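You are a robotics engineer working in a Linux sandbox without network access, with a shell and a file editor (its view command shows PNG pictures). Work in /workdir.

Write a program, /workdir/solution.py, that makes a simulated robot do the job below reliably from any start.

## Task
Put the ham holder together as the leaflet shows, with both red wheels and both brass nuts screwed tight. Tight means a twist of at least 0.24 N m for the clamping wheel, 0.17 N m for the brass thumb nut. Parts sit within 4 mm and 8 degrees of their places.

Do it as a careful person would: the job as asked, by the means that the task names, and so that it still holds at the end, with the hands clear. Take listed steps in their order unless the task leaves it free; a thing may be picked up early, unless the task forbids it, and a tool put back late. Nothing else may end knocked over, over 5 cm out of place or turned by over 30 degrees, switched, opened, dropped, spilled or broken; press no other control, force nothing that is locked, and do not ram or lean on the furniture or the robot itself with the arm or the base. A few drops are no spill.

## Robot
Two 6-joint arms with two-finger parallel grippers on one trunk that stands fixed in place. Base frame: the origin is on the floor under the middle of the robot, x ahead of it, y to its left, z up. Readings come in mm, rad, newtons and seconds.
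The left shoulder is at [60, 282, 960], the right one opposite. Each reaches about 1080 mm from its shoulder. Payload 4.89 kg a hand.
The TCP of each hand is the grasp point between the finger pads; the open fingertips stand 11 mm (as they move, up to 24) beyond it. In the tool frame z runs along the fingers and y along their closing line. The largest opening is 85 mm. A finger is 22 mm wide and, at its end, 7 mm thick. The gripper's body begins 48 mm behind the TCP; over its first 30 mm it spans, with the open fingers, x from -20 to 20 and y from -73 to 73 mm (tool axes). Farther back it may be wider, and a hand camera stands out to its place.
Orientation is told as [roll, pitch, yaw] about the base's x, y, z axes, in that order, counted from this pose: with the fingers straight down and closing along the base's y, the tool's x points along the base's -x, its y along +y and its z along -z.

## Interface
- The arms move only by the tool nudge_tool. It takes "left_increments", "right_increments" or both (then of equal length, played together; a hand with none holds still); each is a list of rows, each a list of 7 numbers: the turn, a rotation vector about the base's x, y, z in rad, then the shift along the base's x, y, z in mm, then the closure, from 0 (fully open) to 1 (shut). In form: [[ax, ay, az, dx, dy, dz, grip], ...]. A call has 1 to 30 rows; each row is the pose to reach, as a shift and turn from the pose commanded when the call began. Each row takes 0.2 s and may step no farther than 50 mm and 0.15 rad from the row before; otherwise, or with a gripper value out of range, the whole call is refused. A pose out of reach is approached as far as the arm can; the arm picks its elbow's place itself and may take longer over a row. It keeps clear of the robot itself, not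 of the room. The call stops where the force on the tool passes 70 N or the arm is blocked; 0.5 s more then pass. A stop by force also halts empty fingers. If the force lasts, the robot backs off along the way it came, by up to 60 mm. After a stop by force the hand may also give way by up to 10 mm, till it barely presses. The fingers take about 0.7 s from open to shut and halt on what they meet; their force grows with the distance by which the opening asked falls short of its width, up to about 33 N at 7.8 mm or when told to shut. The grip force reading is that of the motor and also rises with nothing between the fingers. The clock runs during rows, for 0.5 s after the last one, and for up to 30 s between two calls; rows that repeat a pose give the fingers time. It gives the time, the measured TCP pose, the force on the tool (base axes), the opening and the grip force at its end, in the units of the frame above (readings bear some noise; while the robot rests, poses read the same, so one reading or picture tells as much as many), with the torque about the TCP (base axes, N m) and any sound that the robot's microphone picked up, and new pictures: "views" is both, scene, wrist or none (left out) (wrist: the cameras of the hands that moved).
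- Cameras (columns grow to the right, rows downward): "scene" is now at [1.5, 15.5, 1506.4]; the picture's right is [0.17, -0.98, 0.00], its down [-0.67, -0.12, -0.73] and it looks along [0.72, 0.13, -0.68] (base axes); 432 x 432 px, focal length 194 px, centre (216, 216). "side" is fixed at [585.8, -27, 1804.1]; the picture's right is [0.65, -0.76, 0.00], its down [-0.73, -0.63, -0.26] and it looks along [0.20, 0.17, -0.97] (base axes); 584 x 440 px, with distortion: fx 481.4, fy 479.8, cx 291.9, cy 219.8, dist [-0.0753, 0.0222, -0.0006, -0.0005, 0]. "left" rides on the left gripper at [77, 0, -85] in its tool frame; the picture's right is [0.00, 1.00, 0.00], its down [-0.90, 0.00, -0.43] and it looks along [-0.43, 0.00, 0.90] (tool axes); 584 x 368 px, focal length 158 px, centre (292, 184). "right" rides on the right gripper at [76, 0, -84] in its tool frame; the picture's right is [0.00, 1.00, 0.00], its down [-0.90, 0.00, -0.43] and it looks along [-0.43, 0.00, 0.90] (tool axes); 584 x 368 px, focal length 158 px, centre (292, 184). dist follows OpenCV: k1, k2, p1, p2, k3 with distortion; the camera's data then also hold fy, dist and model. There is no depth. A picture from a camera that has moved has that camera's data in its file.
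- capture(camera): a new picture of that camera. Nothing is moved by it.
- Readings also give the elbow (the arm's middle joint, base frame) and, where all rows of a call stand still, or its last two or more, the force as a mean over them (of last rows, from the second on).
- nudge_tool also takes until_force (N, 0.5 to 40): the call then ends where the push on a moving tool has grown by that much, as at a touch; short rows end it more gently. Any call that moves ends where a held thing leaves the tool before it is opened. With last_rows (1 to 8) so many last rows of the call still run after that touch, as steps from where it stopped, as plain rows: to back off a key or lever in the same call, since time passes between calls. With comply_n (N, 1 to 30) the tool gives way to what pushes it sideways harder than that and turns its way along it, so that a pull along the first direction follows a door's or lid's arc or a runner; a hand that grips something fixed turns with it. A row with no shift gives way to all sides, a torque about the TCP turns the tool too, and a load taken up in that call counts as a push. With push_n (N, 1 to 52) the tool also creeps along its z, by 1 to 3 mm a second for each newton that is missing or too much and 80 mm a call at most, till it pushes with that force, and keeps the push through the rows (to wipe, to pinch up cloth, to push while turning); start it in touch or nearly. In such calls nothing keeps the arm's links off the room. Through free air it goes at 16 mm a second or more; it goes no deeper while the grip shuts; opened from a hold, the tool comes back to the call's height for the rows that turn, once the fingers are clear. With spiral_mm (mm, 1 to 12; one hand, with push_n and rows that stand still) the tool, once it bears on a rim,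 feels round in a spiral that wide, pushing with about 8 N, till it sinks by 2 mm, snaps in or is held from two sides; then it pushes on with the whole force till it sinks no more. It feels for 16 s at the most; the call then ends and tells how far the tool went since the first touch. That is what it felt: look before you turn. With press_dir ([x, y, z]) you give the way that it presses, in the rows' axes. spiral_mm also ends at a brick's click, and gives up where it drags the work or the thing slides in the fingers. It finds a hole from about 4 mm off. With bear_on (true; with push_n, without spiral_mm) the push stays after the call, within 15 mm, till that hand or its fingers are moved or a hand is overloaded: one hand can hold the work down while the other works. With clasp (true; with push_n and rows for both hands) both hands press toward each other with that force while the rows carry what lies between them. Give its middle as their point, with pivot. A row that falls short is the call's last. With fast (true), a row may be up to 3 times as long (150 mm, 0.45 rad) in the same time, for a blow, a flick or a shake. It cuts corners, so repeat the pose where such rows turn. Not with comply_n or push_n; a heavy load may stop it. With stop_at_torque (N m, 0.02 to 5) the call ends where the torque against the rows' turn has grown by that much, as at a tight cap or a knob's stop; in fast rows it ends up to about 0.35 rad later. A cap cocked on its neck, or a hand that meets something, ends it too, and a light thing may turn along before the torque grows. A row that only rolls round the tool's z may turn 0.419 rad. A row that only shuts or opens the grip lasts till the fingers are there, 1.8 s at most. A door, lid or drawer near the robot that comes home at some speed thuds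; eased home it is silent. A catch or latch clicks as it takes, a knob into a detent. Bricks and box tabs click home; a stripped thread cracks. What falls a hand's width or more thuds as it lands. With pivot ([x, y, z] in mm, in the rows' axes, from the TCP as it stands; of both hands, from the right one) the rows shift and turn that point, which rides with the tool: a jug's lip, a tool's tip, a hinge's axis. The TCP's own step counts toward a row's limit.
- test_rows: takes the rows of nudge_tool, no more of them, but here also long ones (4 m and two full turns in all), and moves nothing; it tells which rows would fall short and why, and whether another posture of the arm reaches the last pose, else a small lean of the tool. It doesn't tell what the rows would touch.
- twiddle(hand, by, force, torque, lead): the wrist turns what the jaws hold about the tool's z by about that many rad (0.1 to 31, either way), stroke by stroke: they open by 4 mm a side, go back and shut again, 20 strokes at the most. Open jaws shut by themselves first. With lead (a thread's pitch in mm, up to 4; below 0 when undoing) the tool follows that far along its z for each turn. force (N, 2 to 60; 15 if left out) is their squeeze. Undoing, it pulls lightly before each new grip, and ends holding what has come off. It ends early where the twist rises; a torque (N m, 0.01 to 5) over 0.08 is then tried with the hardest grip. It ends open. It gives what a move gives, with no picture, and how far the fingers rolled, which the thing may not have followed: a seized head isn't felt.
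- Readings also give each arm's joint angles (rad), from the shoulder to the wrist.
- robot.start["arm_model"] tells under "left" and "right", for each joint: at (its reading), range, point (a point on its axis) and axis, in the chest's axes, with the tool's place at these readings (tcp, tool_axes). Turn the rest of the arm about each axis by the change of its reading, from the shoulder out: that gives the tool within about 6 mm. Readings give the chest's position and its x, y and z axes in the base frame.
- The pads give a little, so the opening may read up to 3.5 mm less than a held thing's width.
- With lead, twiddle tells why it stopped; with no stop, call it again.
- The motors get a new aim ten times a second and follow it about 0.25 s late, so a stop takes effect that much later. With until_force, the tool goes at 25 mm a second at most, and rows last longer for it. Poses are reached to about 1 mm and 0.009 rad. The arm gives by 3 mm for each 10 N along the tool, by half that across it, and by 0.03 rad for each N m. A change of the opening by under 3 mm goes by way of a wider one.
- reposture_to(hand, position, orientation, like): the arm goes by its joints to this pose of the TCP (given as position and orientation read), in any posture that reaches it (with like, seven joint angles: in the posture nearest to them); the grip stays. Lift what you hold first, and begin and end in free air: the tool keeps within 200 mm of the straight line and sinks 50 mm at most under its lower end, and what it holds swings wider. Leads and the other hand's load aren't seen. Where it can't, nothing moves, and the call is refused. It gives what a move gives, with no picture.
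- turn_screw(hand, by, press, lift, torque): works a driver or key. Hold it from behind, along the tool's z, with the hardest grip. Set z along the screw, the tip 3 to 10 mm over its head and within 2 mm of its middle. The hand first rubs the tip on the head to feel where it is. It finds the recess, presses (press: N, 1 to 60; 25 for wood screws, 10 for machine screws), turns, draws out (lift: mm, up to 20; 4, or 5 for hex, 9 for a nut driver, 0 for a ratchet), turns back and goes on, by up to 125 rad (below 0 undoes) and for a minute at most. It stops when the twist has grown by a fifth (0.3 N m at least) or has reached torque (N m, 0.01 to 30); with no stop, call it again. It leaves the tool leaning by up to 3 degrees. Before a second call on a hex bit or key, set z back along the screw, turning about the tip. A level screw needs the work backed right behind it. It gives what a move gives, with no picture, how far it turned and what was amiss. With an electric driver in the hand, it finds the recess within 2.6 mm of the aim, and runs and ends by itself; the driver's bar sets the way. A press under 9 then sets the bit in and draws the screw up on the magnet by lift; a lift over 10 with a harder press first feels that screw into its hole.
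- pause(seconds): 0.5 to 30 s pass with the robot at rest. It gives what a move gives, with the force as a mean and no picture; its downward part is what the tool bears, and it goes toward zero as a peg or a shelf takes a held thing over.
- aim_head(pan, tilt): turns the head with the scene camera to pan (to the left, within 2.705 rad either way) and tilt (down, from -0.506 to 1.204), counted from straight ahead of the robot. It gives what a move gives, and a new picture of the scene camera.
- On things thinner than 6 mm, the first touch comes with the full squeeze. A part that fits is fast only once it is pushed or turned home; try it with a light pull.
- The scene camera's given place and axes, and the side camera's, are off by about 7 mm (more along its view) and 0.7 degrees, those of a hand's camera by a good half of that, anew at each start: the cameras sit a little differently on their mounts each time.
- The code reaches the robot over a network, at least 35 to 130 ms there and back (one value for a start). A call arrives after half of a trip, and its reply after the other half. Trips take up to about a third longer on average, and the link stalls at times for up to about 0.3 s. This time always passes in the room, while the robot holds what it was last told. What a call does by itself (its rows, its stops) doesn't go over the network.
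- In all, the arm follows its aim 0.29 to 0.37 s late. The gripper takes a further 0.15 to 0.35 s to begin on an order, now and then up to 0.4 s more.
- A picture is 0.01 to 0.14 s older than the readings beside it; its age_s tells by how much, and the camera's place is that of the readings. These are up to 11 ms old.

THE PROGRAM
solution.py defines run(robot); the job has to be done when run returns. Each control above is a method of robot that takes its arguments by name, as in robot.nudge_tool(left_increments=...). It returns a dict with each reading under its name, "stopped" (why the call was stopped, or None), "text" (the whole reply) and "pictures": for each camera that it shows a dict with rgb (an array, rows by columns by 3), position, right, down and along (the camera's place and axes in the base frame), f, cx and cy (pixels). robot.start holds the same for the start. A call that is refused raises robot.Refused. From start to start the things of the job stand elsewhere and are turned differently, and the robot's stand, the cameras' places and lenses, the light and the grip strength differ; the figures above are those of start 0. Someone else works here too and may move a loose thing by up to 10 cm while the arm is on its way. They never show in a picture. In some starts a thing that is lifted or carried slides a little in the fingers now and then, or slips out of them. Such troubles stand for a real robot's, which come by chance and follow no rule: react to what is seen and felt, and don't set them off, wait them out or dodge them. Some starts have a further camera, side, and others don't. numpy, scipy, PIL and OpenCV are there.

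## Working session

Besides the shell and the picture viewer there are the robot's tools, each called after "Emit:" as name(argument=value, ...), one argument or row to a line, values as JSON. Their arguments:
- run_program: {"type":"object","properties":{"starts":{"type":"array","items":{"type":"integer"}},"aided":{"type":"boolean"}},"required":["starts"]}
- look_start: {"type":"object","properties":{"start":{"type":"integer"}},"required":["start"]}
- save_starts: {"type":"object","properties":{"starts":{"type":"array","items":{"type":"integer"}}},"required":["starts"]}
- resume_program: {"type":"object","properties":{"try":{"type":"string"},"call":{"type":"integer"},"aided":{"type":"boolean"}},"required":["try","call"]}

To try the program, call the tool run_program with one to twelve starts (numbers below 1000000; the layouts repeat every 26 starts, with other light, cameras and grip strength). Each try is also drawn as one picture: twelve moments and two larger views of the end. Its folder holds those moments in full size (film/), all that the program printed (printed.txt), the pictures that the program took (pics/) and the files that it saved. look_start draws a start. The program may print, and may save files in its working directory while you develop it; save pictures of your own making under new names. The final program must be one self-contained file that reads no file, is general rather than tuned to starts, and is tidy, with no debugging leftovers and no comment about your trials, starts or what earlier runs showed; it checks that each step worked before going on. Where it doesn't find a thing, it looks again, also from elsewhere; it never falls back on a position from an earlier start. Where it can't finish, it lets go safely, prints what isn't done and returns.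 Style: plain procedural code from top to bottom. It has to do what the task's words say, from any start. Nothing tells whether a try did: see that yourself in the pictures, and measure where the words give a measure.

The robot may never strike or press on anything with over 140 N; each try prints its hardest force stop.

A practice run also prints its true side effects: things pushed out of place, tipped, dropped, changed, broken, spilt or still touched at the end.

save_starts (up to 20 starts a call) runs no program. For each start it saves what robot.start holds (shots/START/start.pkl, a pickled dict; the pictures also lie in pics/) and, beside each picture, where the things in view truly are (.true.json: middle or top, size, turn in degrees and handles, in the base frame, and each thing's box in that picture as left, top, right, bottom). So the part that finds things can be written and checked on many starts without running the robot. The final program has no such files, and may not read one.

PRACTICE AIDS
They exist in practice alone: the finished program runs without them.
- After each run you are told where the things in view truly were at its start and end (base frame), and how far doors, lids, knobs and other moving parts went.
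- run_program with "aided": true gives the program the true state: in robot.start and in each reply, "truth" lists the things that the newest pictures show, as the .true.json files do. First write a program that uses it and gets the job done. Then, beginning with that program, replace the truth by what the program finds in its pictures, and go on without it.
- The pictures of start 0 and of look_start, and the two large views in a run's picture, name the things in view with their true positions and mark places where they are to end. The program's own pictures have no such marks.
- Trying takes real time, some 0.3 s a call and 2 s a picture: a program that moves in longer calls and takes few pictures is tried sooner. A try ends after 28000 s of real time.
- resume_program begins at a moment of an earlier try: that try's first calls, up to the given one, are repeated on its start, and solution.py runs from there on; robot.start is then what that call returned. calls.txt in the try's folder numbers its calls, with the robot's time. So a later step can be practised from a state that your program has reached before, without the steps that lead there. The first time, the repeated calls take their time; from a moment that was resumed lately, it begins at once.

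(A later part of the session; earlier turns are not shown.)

Emit:
run_program(
  starts=[1,2,3,4,5,6,7,9],
)

```text
start 1: the program ran to its end; ended at 1098 s after 601 calls; force stops 0; side effects: none; picture: runs/030_start1/film.png
truly, at the start (base frame, mm): ham holder board middle [876.0, 238.0, 824.0], turned -90.0 degrees; fat dish middle [963.0, 543.0, 748.0], turned -114.0 degrees; ham cradle middle [712.0, 498.0, 763.0], turned -90.0 degrees; wooden post middle [1001.0, -135.0, 795.0], turned -110.0 degrees; dowel middle [753.0, 332.0, 760.0], turned -106.0 degrees; cross arm middle [844.0, -145.0, 772.0], turned -107.0 degrees; hoof saddle middle [717.0, -30.0, 753.0], turned -89.0 degrees; clamp bar middle [744.0, 92.0, 750.0], turned 16.0 degrees; clamping wheel middle [679.0, 271.0, 750.0], turned -61.0 degrees; brass thumb nut middle [663.0, 188.0, 748.0], turned -65.0 degrees; clamping wheel middle [692.0, 343.0, 750.0], turned -92.0 degrees; brass thumb nut middle [713.0, 213.0, 748.0], turned -73.0 degrees; dowel holder middle [753.0, 332.0, 750.0], turned -106.0 degrees
truly, at the end (base frame, mm): ham holder board middle [857.0, 508.0, 824.0], turned -87.0 degrees; fat dish middle [850.0, 623.0, 772.0], turned -113.0 degrees; ham cradle middle [849.0, 623.0, 790.0], turned -87.0 degrees; wooden post middle [865.0, 368.0, 819.0], turned -86.0 degrees; dowel middle [864.0, 393.0, 874.0], turned -130.0 degrees; cross arm middle [865.0, 378.0, 906.0], turned -87.0 degrees; hoof saddle middle [863.0, 417.0, 907.0], turned -86.0 degrees; clamp bar middle [862.0, 417.0, 930.0], turned 94.0 degrees; clamping wheel middle [850.0, 623.0, 781.0], turned -77.0 degrees; brass thumb nut middle [803.0, 414.0, 933.0], turned -93.0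 degrees; clamping wheel middle [867.0, 343.0, 904.0], turned -111.0 degrees; brass thumb nut middle [923.0, 421.0, 933.0], turned -114.0 degrees; dowel holder middle [753.0, 332.0, 750.0], turned -106.0 degrees
ALL DONE [np.float64(0.5), np.float64(0.41), np.float64(0.22), np.float64(0.23)]

start 2: the program ran to its end; ended at 623 s after 353 calls; force stops 0; side effects: none; picture: runs/030_start2/film.png
truly, at the start (base frame, mm): ham holder board middle [895.0, 200.0, 824.0], turned -84.0 degrees; fat dish middle [952.0, 574.0, 748.0], turned -65.0 degrees; ham cradle middle [708.0, 526.0, 763.0], turned -111.0 degrees; wooden post middle [1012.0, -92.0, 795.0], turned -109.0 degrees; dowel middle [745.0, 303.0, 760.0], turned -85.0 degrees; cross arm middle [769.0, -158.0, 772.0], turned -94.0 degrees; hoof saddle middle [793.0, -51.0, 753.0], turned -100.0 degrees; clamp bar middle [734.0, 119.0, 750.0], turned 28.0 degrees; clamping wheel middle [665.0, 411.0, 750.0], turned -110.0 degrees; brass thumb nut middle [681.0, 253.0, 748.0], turned -108.0 degrees; clamping wheel middle [679.0, 333.0, 750.0], turned -104.0 degrees; brass thumb nut middle [737.0, 234.0, 748.0], turned -68.0 degrees; dowel holder middle [745.0, 303.0, 750.0], turned -85.0 degrees
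truly, at the end (base frame, mm): ham holder board middle [845.0, 489.0, 824.0], turned -76.0 degrees; fat dish middle [816.0, 601.0, 772.0], turned -51.0 degrees; ham cradle middle [815.0, 601.0, 790.0], turned -76.0 degrees; wooden post middle [879.0, 354.0, 819.0], turned -75.0 degrees; dowel middle [875.0, 227.0, 756.0], turned -75.0 degrees; cross arm middle [769.0, -158.0, 772.0], turned -94.0 degrees; hoof saddle middle [793.0, -51.0, 753.0], turned -100.0 degrees; clamp bar middle [734.0, 119.0, 750.0], turned 28.0 degrees; clamping wheel middle [665.0, 411.0, 750.0], turned -110.0 degrees; brass thumb nut middle [681.0, 253.0, 748.0], turned -108.0 degrees; clamping wheel middle [816.0, 600.0, 781.0], turned -154.0 degrees; brass thumb nut middle [737.0, 234.0, 748.0], turned -68.0 degrees; dowel holder middle [745.0, 304.0, 750.0], turned -85.0 degrees
dowel: it sticks on its pin
dowel: it is not where it was
dowel: the fingers did not get it
dowel: the fingers did not get it
dowel: the fingers did not get it
dowel: the fingers did not get it
dowel: the fingers did not get it
dowel: the fingers did not get it
FAILED Trouble('the dowel could not be fitted')

start 3: the program ran to its end; ended at 400 s after 235 calls; force stops 0; side effects: none; picture: runs/030_start3/film.png
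truly, at the start (base frame, mm): ham holder board middle [862.0, 198.0, 824.0], turned -90.0 degrees; fat dish middle [981.0, 577.0, 748.0], turned -117.0 degrees; ham cradle middle [713.0, 517.0, 763.0], turned -108.0 degrees; wooden post middle [967.0, -140.0, 795.0], turned -95.0 degrees; dowel middle [665.0, 321.0, 760.0], turned -99.0 degrees; cross arm middle [845.0, -137.0, 772.0], turned -93.0 degrees; hoof saddle middle [806.0, -37.0, 753.0], turned -89.0 degrees; clamp bar middle [678.0, 116.0, 750.0], turned -22.0 degrees; clamping wheel middle [681.0, 400.0, 750.0], turned -104.0 degrees; brass thumb nut middle [655.0, 234.0, 748.0], turned -78.0 degrees; clamping wheel middle [747.0, 298.0, 750.0], turned -101.0 degrees; brass thumb nut middle [709.0, 238.0, 748.0], turned -98.0 degrees; dowel holder middle [665.0, 321.0, 750.0], turned -99.0 degrees
truly, at the end (base frame, mm): ham holder board middle [861.0, 191.0, 824.0], turned -89.0 degrees; fat dish middle [860.0, 305.0, 772.0], turned -114.0 degrees; ham cradle middle [847.0, 431.0, 776.0], turned -167.0 degrees; wooden post middle [967.0, -140.0, 795.0], turned -95.0 degrees; dowel middle [665.0, 321.0, 760.0], turned -99.0 degrees; cross arm middle [845.0, -137.0, 772.0], turned -93.0 degrees; hoof saddle middle [806.0, -37.0, 753.0], turned -89.0 degrees; clamp bar middle [678.0, 116.0, 750.0], turned -22.0 degrees; clamping wheel middle [681.0, 400.0, 750.0], turned -104.0 degrees; brass thumb nut middle [655.0, 234.0, 748.0], turned -78.0 degrees; clamping wheel middle [747.0, 298.0, 750.0], turned -101.0 degrees; brass thumb nut middle [709.0, 238.0, 748.0], turned -98.0 degrees; dowel holder middle [665.0, 321.0, 750.0], turned -99.0 degrees; leaflet middle [1134.0, 147.0, 873.0], turned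 -100.0 degrees
cradle: it has shifted too far in the fingers
cradle: it has slipped out of the fingers
cradle: the cradle is nowhere to be seen
cradle: the cradle is nowhere to be seen
cradle: the cradle is nowhere to be seen
cradle: the cradle is nowhere to be seen
cradle: it is not where it was
cradle: it is not where it was
FAILED Trouble('the cradle could not be fitted')

start 4: the program ran to its end; ended at 358 s after 236 calls; force stops 0; side effects: ham cradle is still touched; picture: runs/030_start4/film.png
truly, at the start (base frame, mm): ham holder board middle [912.0, 241.0, 824.0], turned -91.0 degrees; fat dish middle [939.0, 563.0, 748.0], turned -95.0 degrees; ham cradle middle [734.0, 482.0, 763.0], turned -69.0 degrees; wooden post middle [981.0, -76.0, 795.0], turned -61.0 degrees; dowel middle [662.0, 317.0, 760.0], turned -95.0 degrees; cross arm middle [728.0, -161.0, 772.0], turned -113.0 degrees; hoof saddle middle [706.0, -8.0, 753.0], turned -78.0 degrees; clamp bar middle [704.0, 109.0, 750.0], turned 31.0 degrees; clamping wheel middle [751.0, 314.0, 750.0], turned -100.0 degrees; brass thumb nut middle [669.0, 235.0, 748.0], turned -104.0 degrees; clamping wheel middle [696.0, 393.0, 750.0], turned -108.0 degrees; brass thumb nut middle [768.0, 239.0, 748.0], turned -70.0 degrees; dowel holder middle [662.0, 317.0, 750.0], turned -95.0 degrees
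truly, at the end (base frame, mm): ham holder board middle [910.0, 242.0, 824.0], turned -91.0 degrees; fat dish middle [912.0, 358.0, 772.0], turned -98.0 degrees; ham cradle middle [895.0, 512.0, 774.0], turned -95.0 degrees; wooden post middle [981.0, -76.0, 795.0], turned -61.0 degrees; dowel middle [662.0, 317.0, 760.0], turned -95.0 degrees; cross arm middle [728.0, -161.0, 772.0], turned -113.0 degrees; hoof saddle middle [706.0, -8.0, 753.0], turned -78.0 degrees; clamp bar middle [704.0, 109.0, 750.0], turned 31.0 degrees; clamping wheel middle [751.0, 314.0, 750.0], turned -100.0 degrees; brass thumb nut middle [669.0, 235.0, 748.0], turned -104.0 degrees; clamping wheel middle [696.0, 393.0, 750.0], turned -108.0 degrees; brass thumb nut middle [768.0, 239.0, 748.0], turned -70.0 degrees; dowel holder middle [662.0, 317.0, 750.0], turned -95.0 degrees; leaflet middle [1183.0, 266.0, 873.0], turned -97.0 degrees
dish: it has slipped out of the fingers
cradle: it has shifted too far in the fingers
cradle: it does not go over its pin
cradle: it cannot be made out in the fingers
cradle: it is not where it was
cradle: it has shifted too far in the fingers
cradle: it does not sit in the fingers as it should
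cradle: it does not go over its pin
cradle: it cannot be made out in the fingers
FAILED Trouble('the cradle could not be fitted')

start 5: the program ran to its end; ended at 1136 s after 694 calls; force stops 0; side effects: none; picture: runs/030_start5/film.png
truly, at the start (base frame, mm): ham holder board middle [915.0, 210.0, 824.0], turned -78.0 degrees; fat dish middle [906.0, 515.0, 748.0], turned -82.0 degrees; ham cradle middle [709.0, 487.0, 763.0], turned -114.0 degrees; wooden post middle [988.0, -122.0, 795.0], turned -105.0 degrees; dowel middle [669.0, 324.0, 760.0], turned -78.0 degrees; cross arm middle [806.0, -150.0, 772.0], turned -86.0 degrees; hoof saddle middle [752.0, -48.0, 753.0], turned -93.0 degrees; clamp bar middle [712.0, 130.0, 750.0], turned -22.0 degrees; clamping wheel middle [675.0, 395.0, 750.0], turned -97.0 degrees; brass thumb nut middle [675.0, 243.0, 748.0], turned -68.0 degrees; clamping wheel middle [759.0, 394.0, 750.0], turned -86.0 degrees; brass thumb nut middle [760.0, 287.0, 748.0], turned -103.0 degrees; dowel holder middle [669.0, 324.0, 750.0], turned -78.0 degrees
truly, at the end (base frame, mm): ham holder board middle [832.0, 600.0, 824.0], turned -73.0 degrees; fat dish middle [799.0, 711.0, 772.0], turned -67.0 degrees; ham cradle middle [799.0, 711.0, 790.0], turned -73.0 degrees; wooden post middle [872.0, 465.0, 819.0], turned -74.0 degrees; dowel middle [865.0, 489.0, 874.0], turned -74.0 degrees; cross arm middle [870.0, 476.0, 906.0], turned -73.0 degrees; hoof saddle middle [858.0, 514.0, 907.0], turned -73.0 degrees; clamp bar middle [859.0, 514.0, 930.0], turned -73.0 degrees; clamping wheel middle [800.0, 710.0, 781.0], turned -152.0 degrees; brass thumb nut middle [916.0, 531.0, 933.0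], turned -85.0 degrees; clamping wheel middle [879.0, 442.0, 904.0], turned -93.0 degrees; brass thumb nut middle [801.0, 496.0, 933.0], turned -122.0 degrees; dowel holder middle [669.0, 324.0, 750.0], turned -78.0 degrees
dish: the fingers did not get it
dish: the fingers did not get it
cradle: it has shifted too far in the fingers
cradle: it has shifted too far in the fingers
cradle: it has shifted too far in the fingers
ALL DONE [np.float64(0.51), np.float64(0.37), np.float64(0.21), np.float64(0.26)]

start 6: the program ran to its end; ended at 1086 s after 665 calls; force stops 0; side effects: none; picture: runs/030_start6/film.png
truly, at the start (base frame, mm): ham holder board middle [893.0, 226.0, 824.0], turned -85.0 degrees; fat dish middle [954.0, 583.0, 748.0], turned -69.0 degrees; ham cradle middle [742.0, 550.0, 763.0], turned -95.0 degrees; wooden post middle [932.0, -162.0, 795.0], turned -87.0 degrees; dowel middle [753.0, 260.0, 760.0], turned -108.0 degrees; cross arm middle [735.0, -164.0, 772.0], turned -66.0 degrees; hoof saddle middle [745.0, -34.0, 753.0], turned -89.0 degrees; clamp bar middle [704.0, 80.0, 750.0], turned -6.0 degrees; clamping wheel middle [756.0, 334.0, 750.0], turned -92.0 degrees; brass thumb nut middle [645.0, 235.0, 748.0], turned -72.0 degrees; clamping wheel middle [652.0, 317.0, 750.0], turned -95.0 degrees; brass thumb nut middle [735.0, 187.0, 748.0], turned -68.0 degrees; dowel holder middle [753.0, 260.0, 750.0], turned -108.0 degrees
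truly, at the end (base frame, mm): ham holder board middle [857.0, 490.0, 824.0], turned -83.0 degrees; fat dish middle [842.0, 604.0, 772.0], turned -64.0 degrees; ham cradle middle [842.0, 605.0, 790.0], turned -81.0 degrees; wooden post middle [874.0, 352.0, 819.0], turned -82.0 degrees; dowel middle [871.0, 377.0, 874.0], turned -111.0 degrees; cross arm middle [873.0, 363.0, 906.0], turned -83.0 degrees; hoof saddle middle [867.0, 402.0, 907.0], turned -82.0 degrees; clamp bar middle [867.0, 402.0, 930.0], turned -83.0 degrees; clamping wheel middle [877.0, 327.0, 904.0], turned -100.0 degrees; brass thumb nut middle [927.0, 409.0, 933.0], turned -85.0 degrees; clamping wheel middle [843.0, 605.0, 781.0], turned -162.0 degrees; brass thumb nut middle [808.0, 394.0, 933.0], turned -91.0 degrees; dowel holder middle [753.0, 260.0, 750.0], turned -108.0 degrees
ALL DONE [np.float64(0.5), np.float64(0.34), np.float64(0.23), np.float64(0.24)]

start 7: the program ran to its end; ended at 239 s after 134 calls; force stops 0; side effects: ham dish is still touched; picture: runs/030_start7/film.png
truly, at the start (base frame, mm): ham holder board middle [912.0, 175.0, 824.0], turned -89.0 degrees; fat dish middle [915.0, 480.0, 748.0], turned -103.0 degrees; ham cradle middle [728.0, 495.0, 763.0], turned -102.0 degrees; wooden post middle [963.0, -152.0, 795.0], turned -63.0 degrees; dowel middle [661.0, 257.0, 760.0], turned -108.0 degrees; cross arm middle [769.0, -131.0, 772.0], turned -87.0 degrees; hoof saddle middle [712.0, -10.0, 753.0], turned -77.0 degrees; clamp bar middle [695.0, 132.0, 750.0], turned 33.0 degrees; clamping wheel middle [656.0, 342.0, 750.0], turned -108.0 degrees; brass thumb nut middle [775.0, 307.0, 748.0], turned -80.0 degrees; clamping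 wheel middle [718.0, 395.0, 750.0], turned -101.0 degrees; brass thumb nut middle [789.0, 238.0, 748.0], turned -70.0 degrees; dowel holder middle [661.0, 257.0, 750.0], turned -108.0 degrees
truly, at the end (base frame, mm): ham holder board middle [912.0, 175.0, 824.0], turned -89.0 degrees; fat dish middle [914.0, 486.0, 749.0], turned -103.0 degrees; ham cradle middle [728.0, 495.0, 763.0], turned -102.0 degrees; wooden post middle [963.0, -152.0, 795.0], turned -63.0 degrees; dowel middle [661.0, 257.0, 760.0], turned -108.0 degrees; cross arm middle [769.0, -131.0, 772.0], turned -87.0 degrees; hoof saddle middle [712.0, -10.0, 753.0], turned -77.0 degrees; clamp bar middle [695.0, 132.0, 750.0], turned 33.0 degrees; clamping wheel middle [656.0, 342.0, 750.0], turned -108.0 degrees; brass thumb nut middle [775.0, 307.0, 748.0], turned -80.0 degrees; clamping wheel middle [718.0, 395.0, 750.0], turned -101.0 degrees; brass thumb nut middle [789.0, 238.0, 748.0], turned -70.0 degrees; dowel holder middle [661.0, 257.0, 750.0], turned -108.0 degrees
dish: the fingers did not get it
dish: the fingers did not get it
dish: the fingers did not get it
dish: the fingers did not get it
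dish: the fingers met something
dish: the fingers did not get it
dish: the fingers did not get it
dish: the fingers did not get it
FAILED Trouble('the dish could not be fitted')

start 9: the program ran to its end; ended at 538 s after 290 calls; force stops 0; side effects: none; picture: runs/030_start9/film.png
truly, at the start (base frame, mm): ham holder board middle [862.0, 192.0, 824.0], turned -91.0 degrees; fat dish middle [967.0, 547.0, 748.0], turned -103.0 degrees; ham cradle middle [725.0, 462.0, 763.0], turned -103.0 degrees; wooden post middle [1062.0, -80.0, 795.0], turned -82.0 degrees; dowel middle [707.0, 331.0, 760.0], turned -78.0 degrees; cross arm middle [818.0, -160.0, 772.0], turned -124.0 degrees; hoof saddle middle [740.0, -40.0, 753.0], turned -90.0 degrees; clamp bar middle [686.0, 91.0, 750.0], turned -3.0 degrees; clamping wheel middle [678.0, 388.0, 750.0], turned -92.0 degrees; brass thumb nut middle [646.0, 301.0, 748.0], turned -101.0 degrees; clamping wheel middle [750.0, 390.0, 750.0], turned -90.0 degrees; brass thumb nut middle [697.0, 232.0, 748.0], turned -110.0 degrees; dowel holder middle [707.0, 331.0, 750.0], turned -78.0 degrees
truly, at the end (base frame, mm): ham holder board middle [863.0, 408.0, 824.0], turned -90.0 degrees; fat dish middle [861.0, 523.0, 772.0], turned -102.0 degrees; ham cradle middle [862.0, 524.0, 790.0], turned -90.0 degrees; wooden post middle [1062.0, -80.0, 795.0], turned -82.0 degrees; dowel middle [707.0, 331.0, 760.0], turned -78.0 degrees; cross arm middle [818.0, -160.0, 772.0], turned -124.0 degrees; hoof saddle middle [740.0, -40.0, 753.0], turned -90.0 degrees; clamp bar middle [686.0, 91.0, 750.0], turned -3.0 degrees; clamping wheel middle [863.0, 523.0, 781.0], turned -79.0 degrees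; brass thumb nut middle [646.0, 301.0, 748.0], turned -101.0 degrees; clamping wheel middle [750.0, 390.0, 750.0], turned -90.0 degrees; brass thumb nut middle [697.0, 232.0, 748.0], turned -110.0 degrees; dowel holder middle [707.0, 331.0, 750.0], turned -78.0 degrees; leaflet middle [1100.0, 230.0, 873.0], turned -96.0 degrees
dish: the fingers did not get it
dish: the fingers did not get it
dish: the fingers did not get it
dish: the fingers did not get it
post: neither hand can get at it
post: neither hand can get at it
post: neither hand can get at it
post: neither hand can get at it
post: neither hand can get at it
post: neither hand can get at it
post: neither hand can get at it
post: neither hand can get at it
FAILED Trouble('the post could not be fitted')
```

```bash
cd /workdir; for s in 7 9 5; do echo "== $s"; sed -n '14,40p' runs/030_start$s/trace.txt | cut -c1-140 | grep -v review | head -22; done; grep -h "  gap" runs/030_start{1,2,3,4,6}/trace.txt | awk '{print $5,$6}' | tr '\n' ';'
```

```text
== 7
[35 t=70 r=120] CHECKPOINT 0 35
[35 t=70 r=120] dish
[37 t=80 r=128]   seen 0.82 [-0.04  0.04  0.  ] 0.92
[41 t=86 r=131]   gap 5.2 26.9 [0.4 0.1 0.2]
[41 t=86 r=131] TROUBLE dish: the fingers did not get it
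[41 t=86 r=131] dish
[49 t=98 r=140]   search dish 0.96 [915.51 480.42 739.98] [915.63 481.17 739.98]
[51 t=103 r=144]   seen 0.85 [ 0.2  -0.15  0.  ] 0.92
[55 t=109 r=150]   gap 5.0 27.1 [ 0.4 -0.5  0.5]
[55 t=109 r=150] TROUBLE dish: the fingers did not get it
[55 t=109 r=150] dish
[63 t=121 r=157]   search dish 0.95 [915.83 481.03 739.98] [915.05 482.21 739.98]
[65 t=126 r=161]   seen 0.83 [ 0.18  0.12 -0.  ] 0.92
[69 t=132 r=165]   gap 5.2 27.0 [ 0.1 -0.4  1.1]
[69 t=132 r=165] TROUBLE dish: the fingers did not get it
[69 t=132 r=165] dish
[77 t=144 r=173]   search dish 0.95 [915.23 482.33 739.98] [915.04 483.49 739.98]
[79 t=148 r=178]   seen 0.84 [ 0.07 -0.2   0.  ] 0.92
[82 t=154 r=182]   gap 5.2 26.9 [ 0.1 -0.3  0.3]
[82 t=154 r=182] TROUBLE dish: the fingers did not get it
[82 t=154 r=182] dish
[90 t=166 r=190]   search dish 0.95 [915.11 483.28 739.98] [914.79 484.09 739.98]
== 9
[35 t=69 r=116] CHECKPOINT 0 35
[35 t=69 r=116] dish
[37 t=80 r=124]   seen 0.8 [ 0.26 -0.73  0.  ] 0.93
[39 t=83 r=126]   gap 5.4 34.9 [ 0.7 -1.   2.3]
[39 t=83 r=126] TROUBLE dish: the fingers did not get it
[39 t=83 r=126] dish
[47 t=95 r=135]   search dish 0.96 [966.93 547.12 739.33] [965.56 548.33 739.33]
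[49 t=100 r=140]   seen 0.8 [0.38 0.16 0.  ] 0.93
[53 t=105 r=143]   gap 5.5 34.5 [-0.4 -1.   3.1]
[53 t=105 r=143] TROUBLE dish: the fingers did not get it
[53 t=105 r=143] dish
[61 t=116 r=152]   search dish 0.96 [965.95 548.49 739.33] [964.75 550.15 739.33]
[63 t=122 r=157]   seen 0.76 [ 0.61 -0.57  0.  ] 0.93
[66 t=126 r=159]   gap 5.2 35.2 [-0.3  0.1  0.2]
[66 t=126 r=159] TROUBLE dish: the fingers did not get it
[66 t=126 r=159] dish
[74 t=138 r=167]   search dish 0.95 [965.36 549.59 739.33] [964.5  551.53 739.33]
[76 t=143 r=171]   seen 0.81 [ 0.27 -0.21  0.  ] 0.93
[79 t=148 r=175]   gap 5.4 34.8 [ 0.3 -0.3  1.5]
[79 t=148 r=175] TROUBLE dish: the fingers did not get it
[79 t=148 r=175] dish
[87 t=159 r=182]   search dish 0.96 [964.77 551.32 739.33] [964.05 552.67 739.33]
== 5
[35 t=70 r=130] CHECKPOINT 0 35
[35 t=70 r=130] dish
[37 t=79 r=138]   seen 0.77 [0.26 0.44 0.  ] 0.93
[40 t=84 r=142]   gap 5.5 30.9 [ 0.1 -1.5  0. ]
[40 t=84 r=142] TROUBLE dish: the fingers did not get it
[40 t=84 r=142] dish
[48 t=96 r=151]   search dish 0.89 [905.62 514.75 739.99] [904.88 515.25 739.99]
[50 t=100 r=157]   seen 0.77 [ 0.45 -0.09  0.  ] 0.93
[53 t=105 r=161]   gap 5.2 31.3 [0.4 0.  1.2]
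[53 t=105 r=161] TROUBLE dish: the fingers did not get it
[53 t=105 r=161] dish
[61 t=116 r=169]   search dish 0.9 [905.33 515.16 739.99] [904.61 515.97 739.99]
[63 t=120 r=175]   seen 0.8 [ 0.22 -0.09  0.  ] 0.93
[65 t=124 r=177]   gap 4.8 31.0 [ 0.3 -0.8  0.6]
[66 t=124 r=178]   in fingers 0.86 [-1.14  0.24  0.  ] -0.0
[69 t=128 r=182]   hold 0.64 [-0.53  0.59] free 0.84 4.56 [ 0.07 -0.4  -3.29] -0.2 4.8
[69 t=128 r=183]   assembly 0.84 [0.21 0.3  0.  ] -0.03
[71 t=130 r=186]   hover [ 0.07 -0.22 23.58] [-0.02 -0.14 -0.02]
[73 t=132 r=189]   hold 0.86 [-0.12  0.19] free 0.89 0.52 [-0.26 -0.07  0.07] -0.1 4.8
[73 t=132 r=189]   entered [-0.12 -0.17 17.48] 0.25
[74 t=134 r=189]   push 17.48 [ 0.7   0.   -0.7  -0.01  0.    0.07]
[76 t=136 r=191]   push 4.28 [ 0.4  -0.2  -0.5   0.01  0.04  0.04]
3.0 22.1;40.0 25.4;34.0 25.7;40.1 26.0;39.8 26.1;11.6 26.2;40.0 25.7;40.0 25.6;34.2 25.6;28.3 25.8;27.9 26.3;24.6 26.2;23.5 25.9;4.6 32.1;40.1 33.2;33.5 33.0;39.8 33.7;39.9 33.1;11.5 33.8;0.0 26.4;0.0 27.3;0.0 27.3;0.1 27.0;0.0 27.0;0.0 27.8;3.3 22.1;40.0 25.8;40.1 25.5;3.6 29.7;3.2 29.8;40.0 32.9;40.2 33.1;40.2 33.8;40.1 34.0;40.0 33.4;3.5 22.5;39.7 25.5;34.1 26.1;40.0 25.4;39.9 26.0;11.5 25.7;40.3 25.2;34.5 26.0;28.0 25.2;27.6 25.8;24.3 26.1;24.4 25.8;
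```

```bash
cd /workdir && ls && wc -l src/*.py && cat build.py hook.py x5.py
```

```text
P.pkl
P2.pkl
ba.py
build.py
cal0.pkl
dev.py
e1.py
e2.py
e3.py
free.pkl
hook.py
lay.py
meas.py
meas2.py
meas3.py
mont.py
pics
runs
shots
show.py
solution.py
sr.py
src
src_v1
start0
t1.py
t10.py
t2.py
t3.py
t4.py
t5.py
t6.py
t7.py
t8.py
t9.py
tabmap.py
tri.py
up.py
v
x1.py
x2.py
x3.py
x4.py
x5.py
x6.py
x7.py
x8.py
x9.py
xc.py
xlib.py
  218 src/a_models.py
  209 src/b_vision.py
  268 src/c_search.py
  212 src/d_motion.py
  225 src/e_grasps.py
  303 src/f_steps.py
  156 src/g_run.py
 1591 total
import sys,glob,base64,zlib
src=''.join(open(f).read() for f in sorted(glob.glob('/workdir/src/[a-y]_*.py')))
if len(sys.argv)>1:
    src+=open('/workdir/hook.py').read()
    src+='BLOB=%r\n'%(base64.b64encode(zlib.compress(open(sys.argv[2],'rb').read())) if len(sys.argv)>2 else None)
    src+=open('/workdir/xc.py').read()+open(sys.argv[1]).read()
open('/workdir/solution.py','w').write(src);compile(src,'s','exec');print(len(src.split('\n')),'lines')


# ================================================================ DEV ONLY
import sys, pickle, base64, zlib, time as _time
np.set_printoptions(suppress=True, precision=2, linewidth=170)
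KIND={'ham holder board':'board','fat dish':'dish','ham cradle':'cradle','wooden post':'post','dowel':'dowel','cross arm':'arm','hoof saddle':'saddle','clamp bar':'bar','clamping wheel':'wheel','brass thumb nut':'nut','dowel holder':'holder'}
DEV=dict(n=0,views=[],truth=None,t0=_time.time())
def true_things(tr):
    out={}
    for t in tr:
        if t['name'] not in KIND: continue
        k=KIND[t['name']];n=k
        if k in('wheel','nut'): n=k+('2' if k+'1' in out else '1')
        T=flat(*t['centre'][:2],t['foot_top_z'][0],np.radians(t['yaw']))
        if k=='arm':T=T@flat(10.5,0,0)
        out[n]=thing(k,T)
    return out
def trace(*words):
    print(f"[{DEV['n']} t={state['readings']['time_s']:.0f} r={_time.time()-DEV['t0']:.0f}]",*[round(float(w),2) if isinstance(w,(float,np.floating)) else w for w in words],file=TRACE,flush=True)
report=trace
LOG=open('calls.log','w');TRACE=open('trace.txt','w')
class Spy:
    def __init__(s,r): s.r=r; s.start=r.start; s.Refused=r.Refused
    def __getattr__(s,name):
        def f(**kw):
            DEV['n']+=1
            rep=getattr(s.r,name)(**kw)
            if rep.get('truth'): DEV['truth']=rep['truth']
            if name!='capture':
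                h='right' if 'right_increments' in kw else 'left';rows=kw.get(h+'_increments',[[0]*7])
                LOG.write(f"{DEV['n']} {rep['time_s']:.1f} {name[:5]} {h[0]} n={len(rows)} {np.array(rows[-1])} {({k:v for k,v in kw.items() if 'increments' not in k})} -> {np.array(rep[h+'_position'])} {np.degrees(rep[h+'_orientation'])} F{np.array(rep[h+'_ft_force'])} T{np.array(rep[h+'_torque'])} gap {rep[h+'_finger_gap']} {rep[h+'_grip_force']} {(rep.get('stopped') or '')[:70]}\n");LOG.flush()
            if name=='capture':
                c=kw['camera'];p=dict(rep['pictures'][c]);rgb=p.pop('rgb')
                DEV['views'].append(dict(n=DEV['n'],cam=c,pic=p,png=cv2.imencode('.png',rgb)[1].tobytes(),gap=state['readings'].get(c+'_finger_gap'),things=pickle.dumps(things),cal=pickle.dumps((state.get('correction'),state.get('table'))),truth=rep.get('truth')))
            elif (rep.get("stopped") and "as much as was asked" not in rep["stopped"] and "torque grew" not in rep["stopped"]) or name in('twiddle',) or "push_n" in kw:
                print('     >>',name,{k:v for k,v in kw.items() if 'increments' not in k},'|',(rep.get('stopped') or '').replace('the commanded pose now lies on the row\'s line, as far along as the tool got','')[:200],file=TRACE)
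            if rep.get('sound'): print('     >> SOUND',DEV['n'],rep['sound'],file=TRACE)
            return rep
        return f
def checkpoint(tag):
    sys.stdout.flush()
    st={k:v for k,v in state.items() if k not in('robot','readings','views')}
    pickle.dump((st,things,DEV['n']),open(f'cp_{tag}.pkl','wb'));trace('CHECKPOINT',tag,DEV['n'])
def restore(robot,blob):
    st,th,n=pickle.loads(zlib.decompress(base64.b64decode(blob)));state.update(st);things.update(th);DEV['n']=n
    state['robot']=Spy(robot);state['readings']=dict(robot.start)
    if 'left_position' not in robot.start: state['readings'].update(robot.pause(seconds=0.5));DEV['n']+=1
def dump():
    pickle.dump((DEV['views'],state['mount']),open('views.pkl','wb'))
def run(robot):
    try:
        if BLOB: restore(robot,BLOB)
        else:
            begin(Spy(robot));survey();checkpoint('0')
        for k,job in enumerate(STEPS):
            if not things[job['name']]['fitted']:
                do_step(job);checkpoint(str(k+1))
        park("left");print("ALL DONE",[round(t['twist'],2) for t in things.values() if 'twist' in t])
    except Exception as e:
        import traceback;traceback.print_exc(file=TRACE);print('FAILED',repr(e))
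    finally: dump();TRACE.flush()
```

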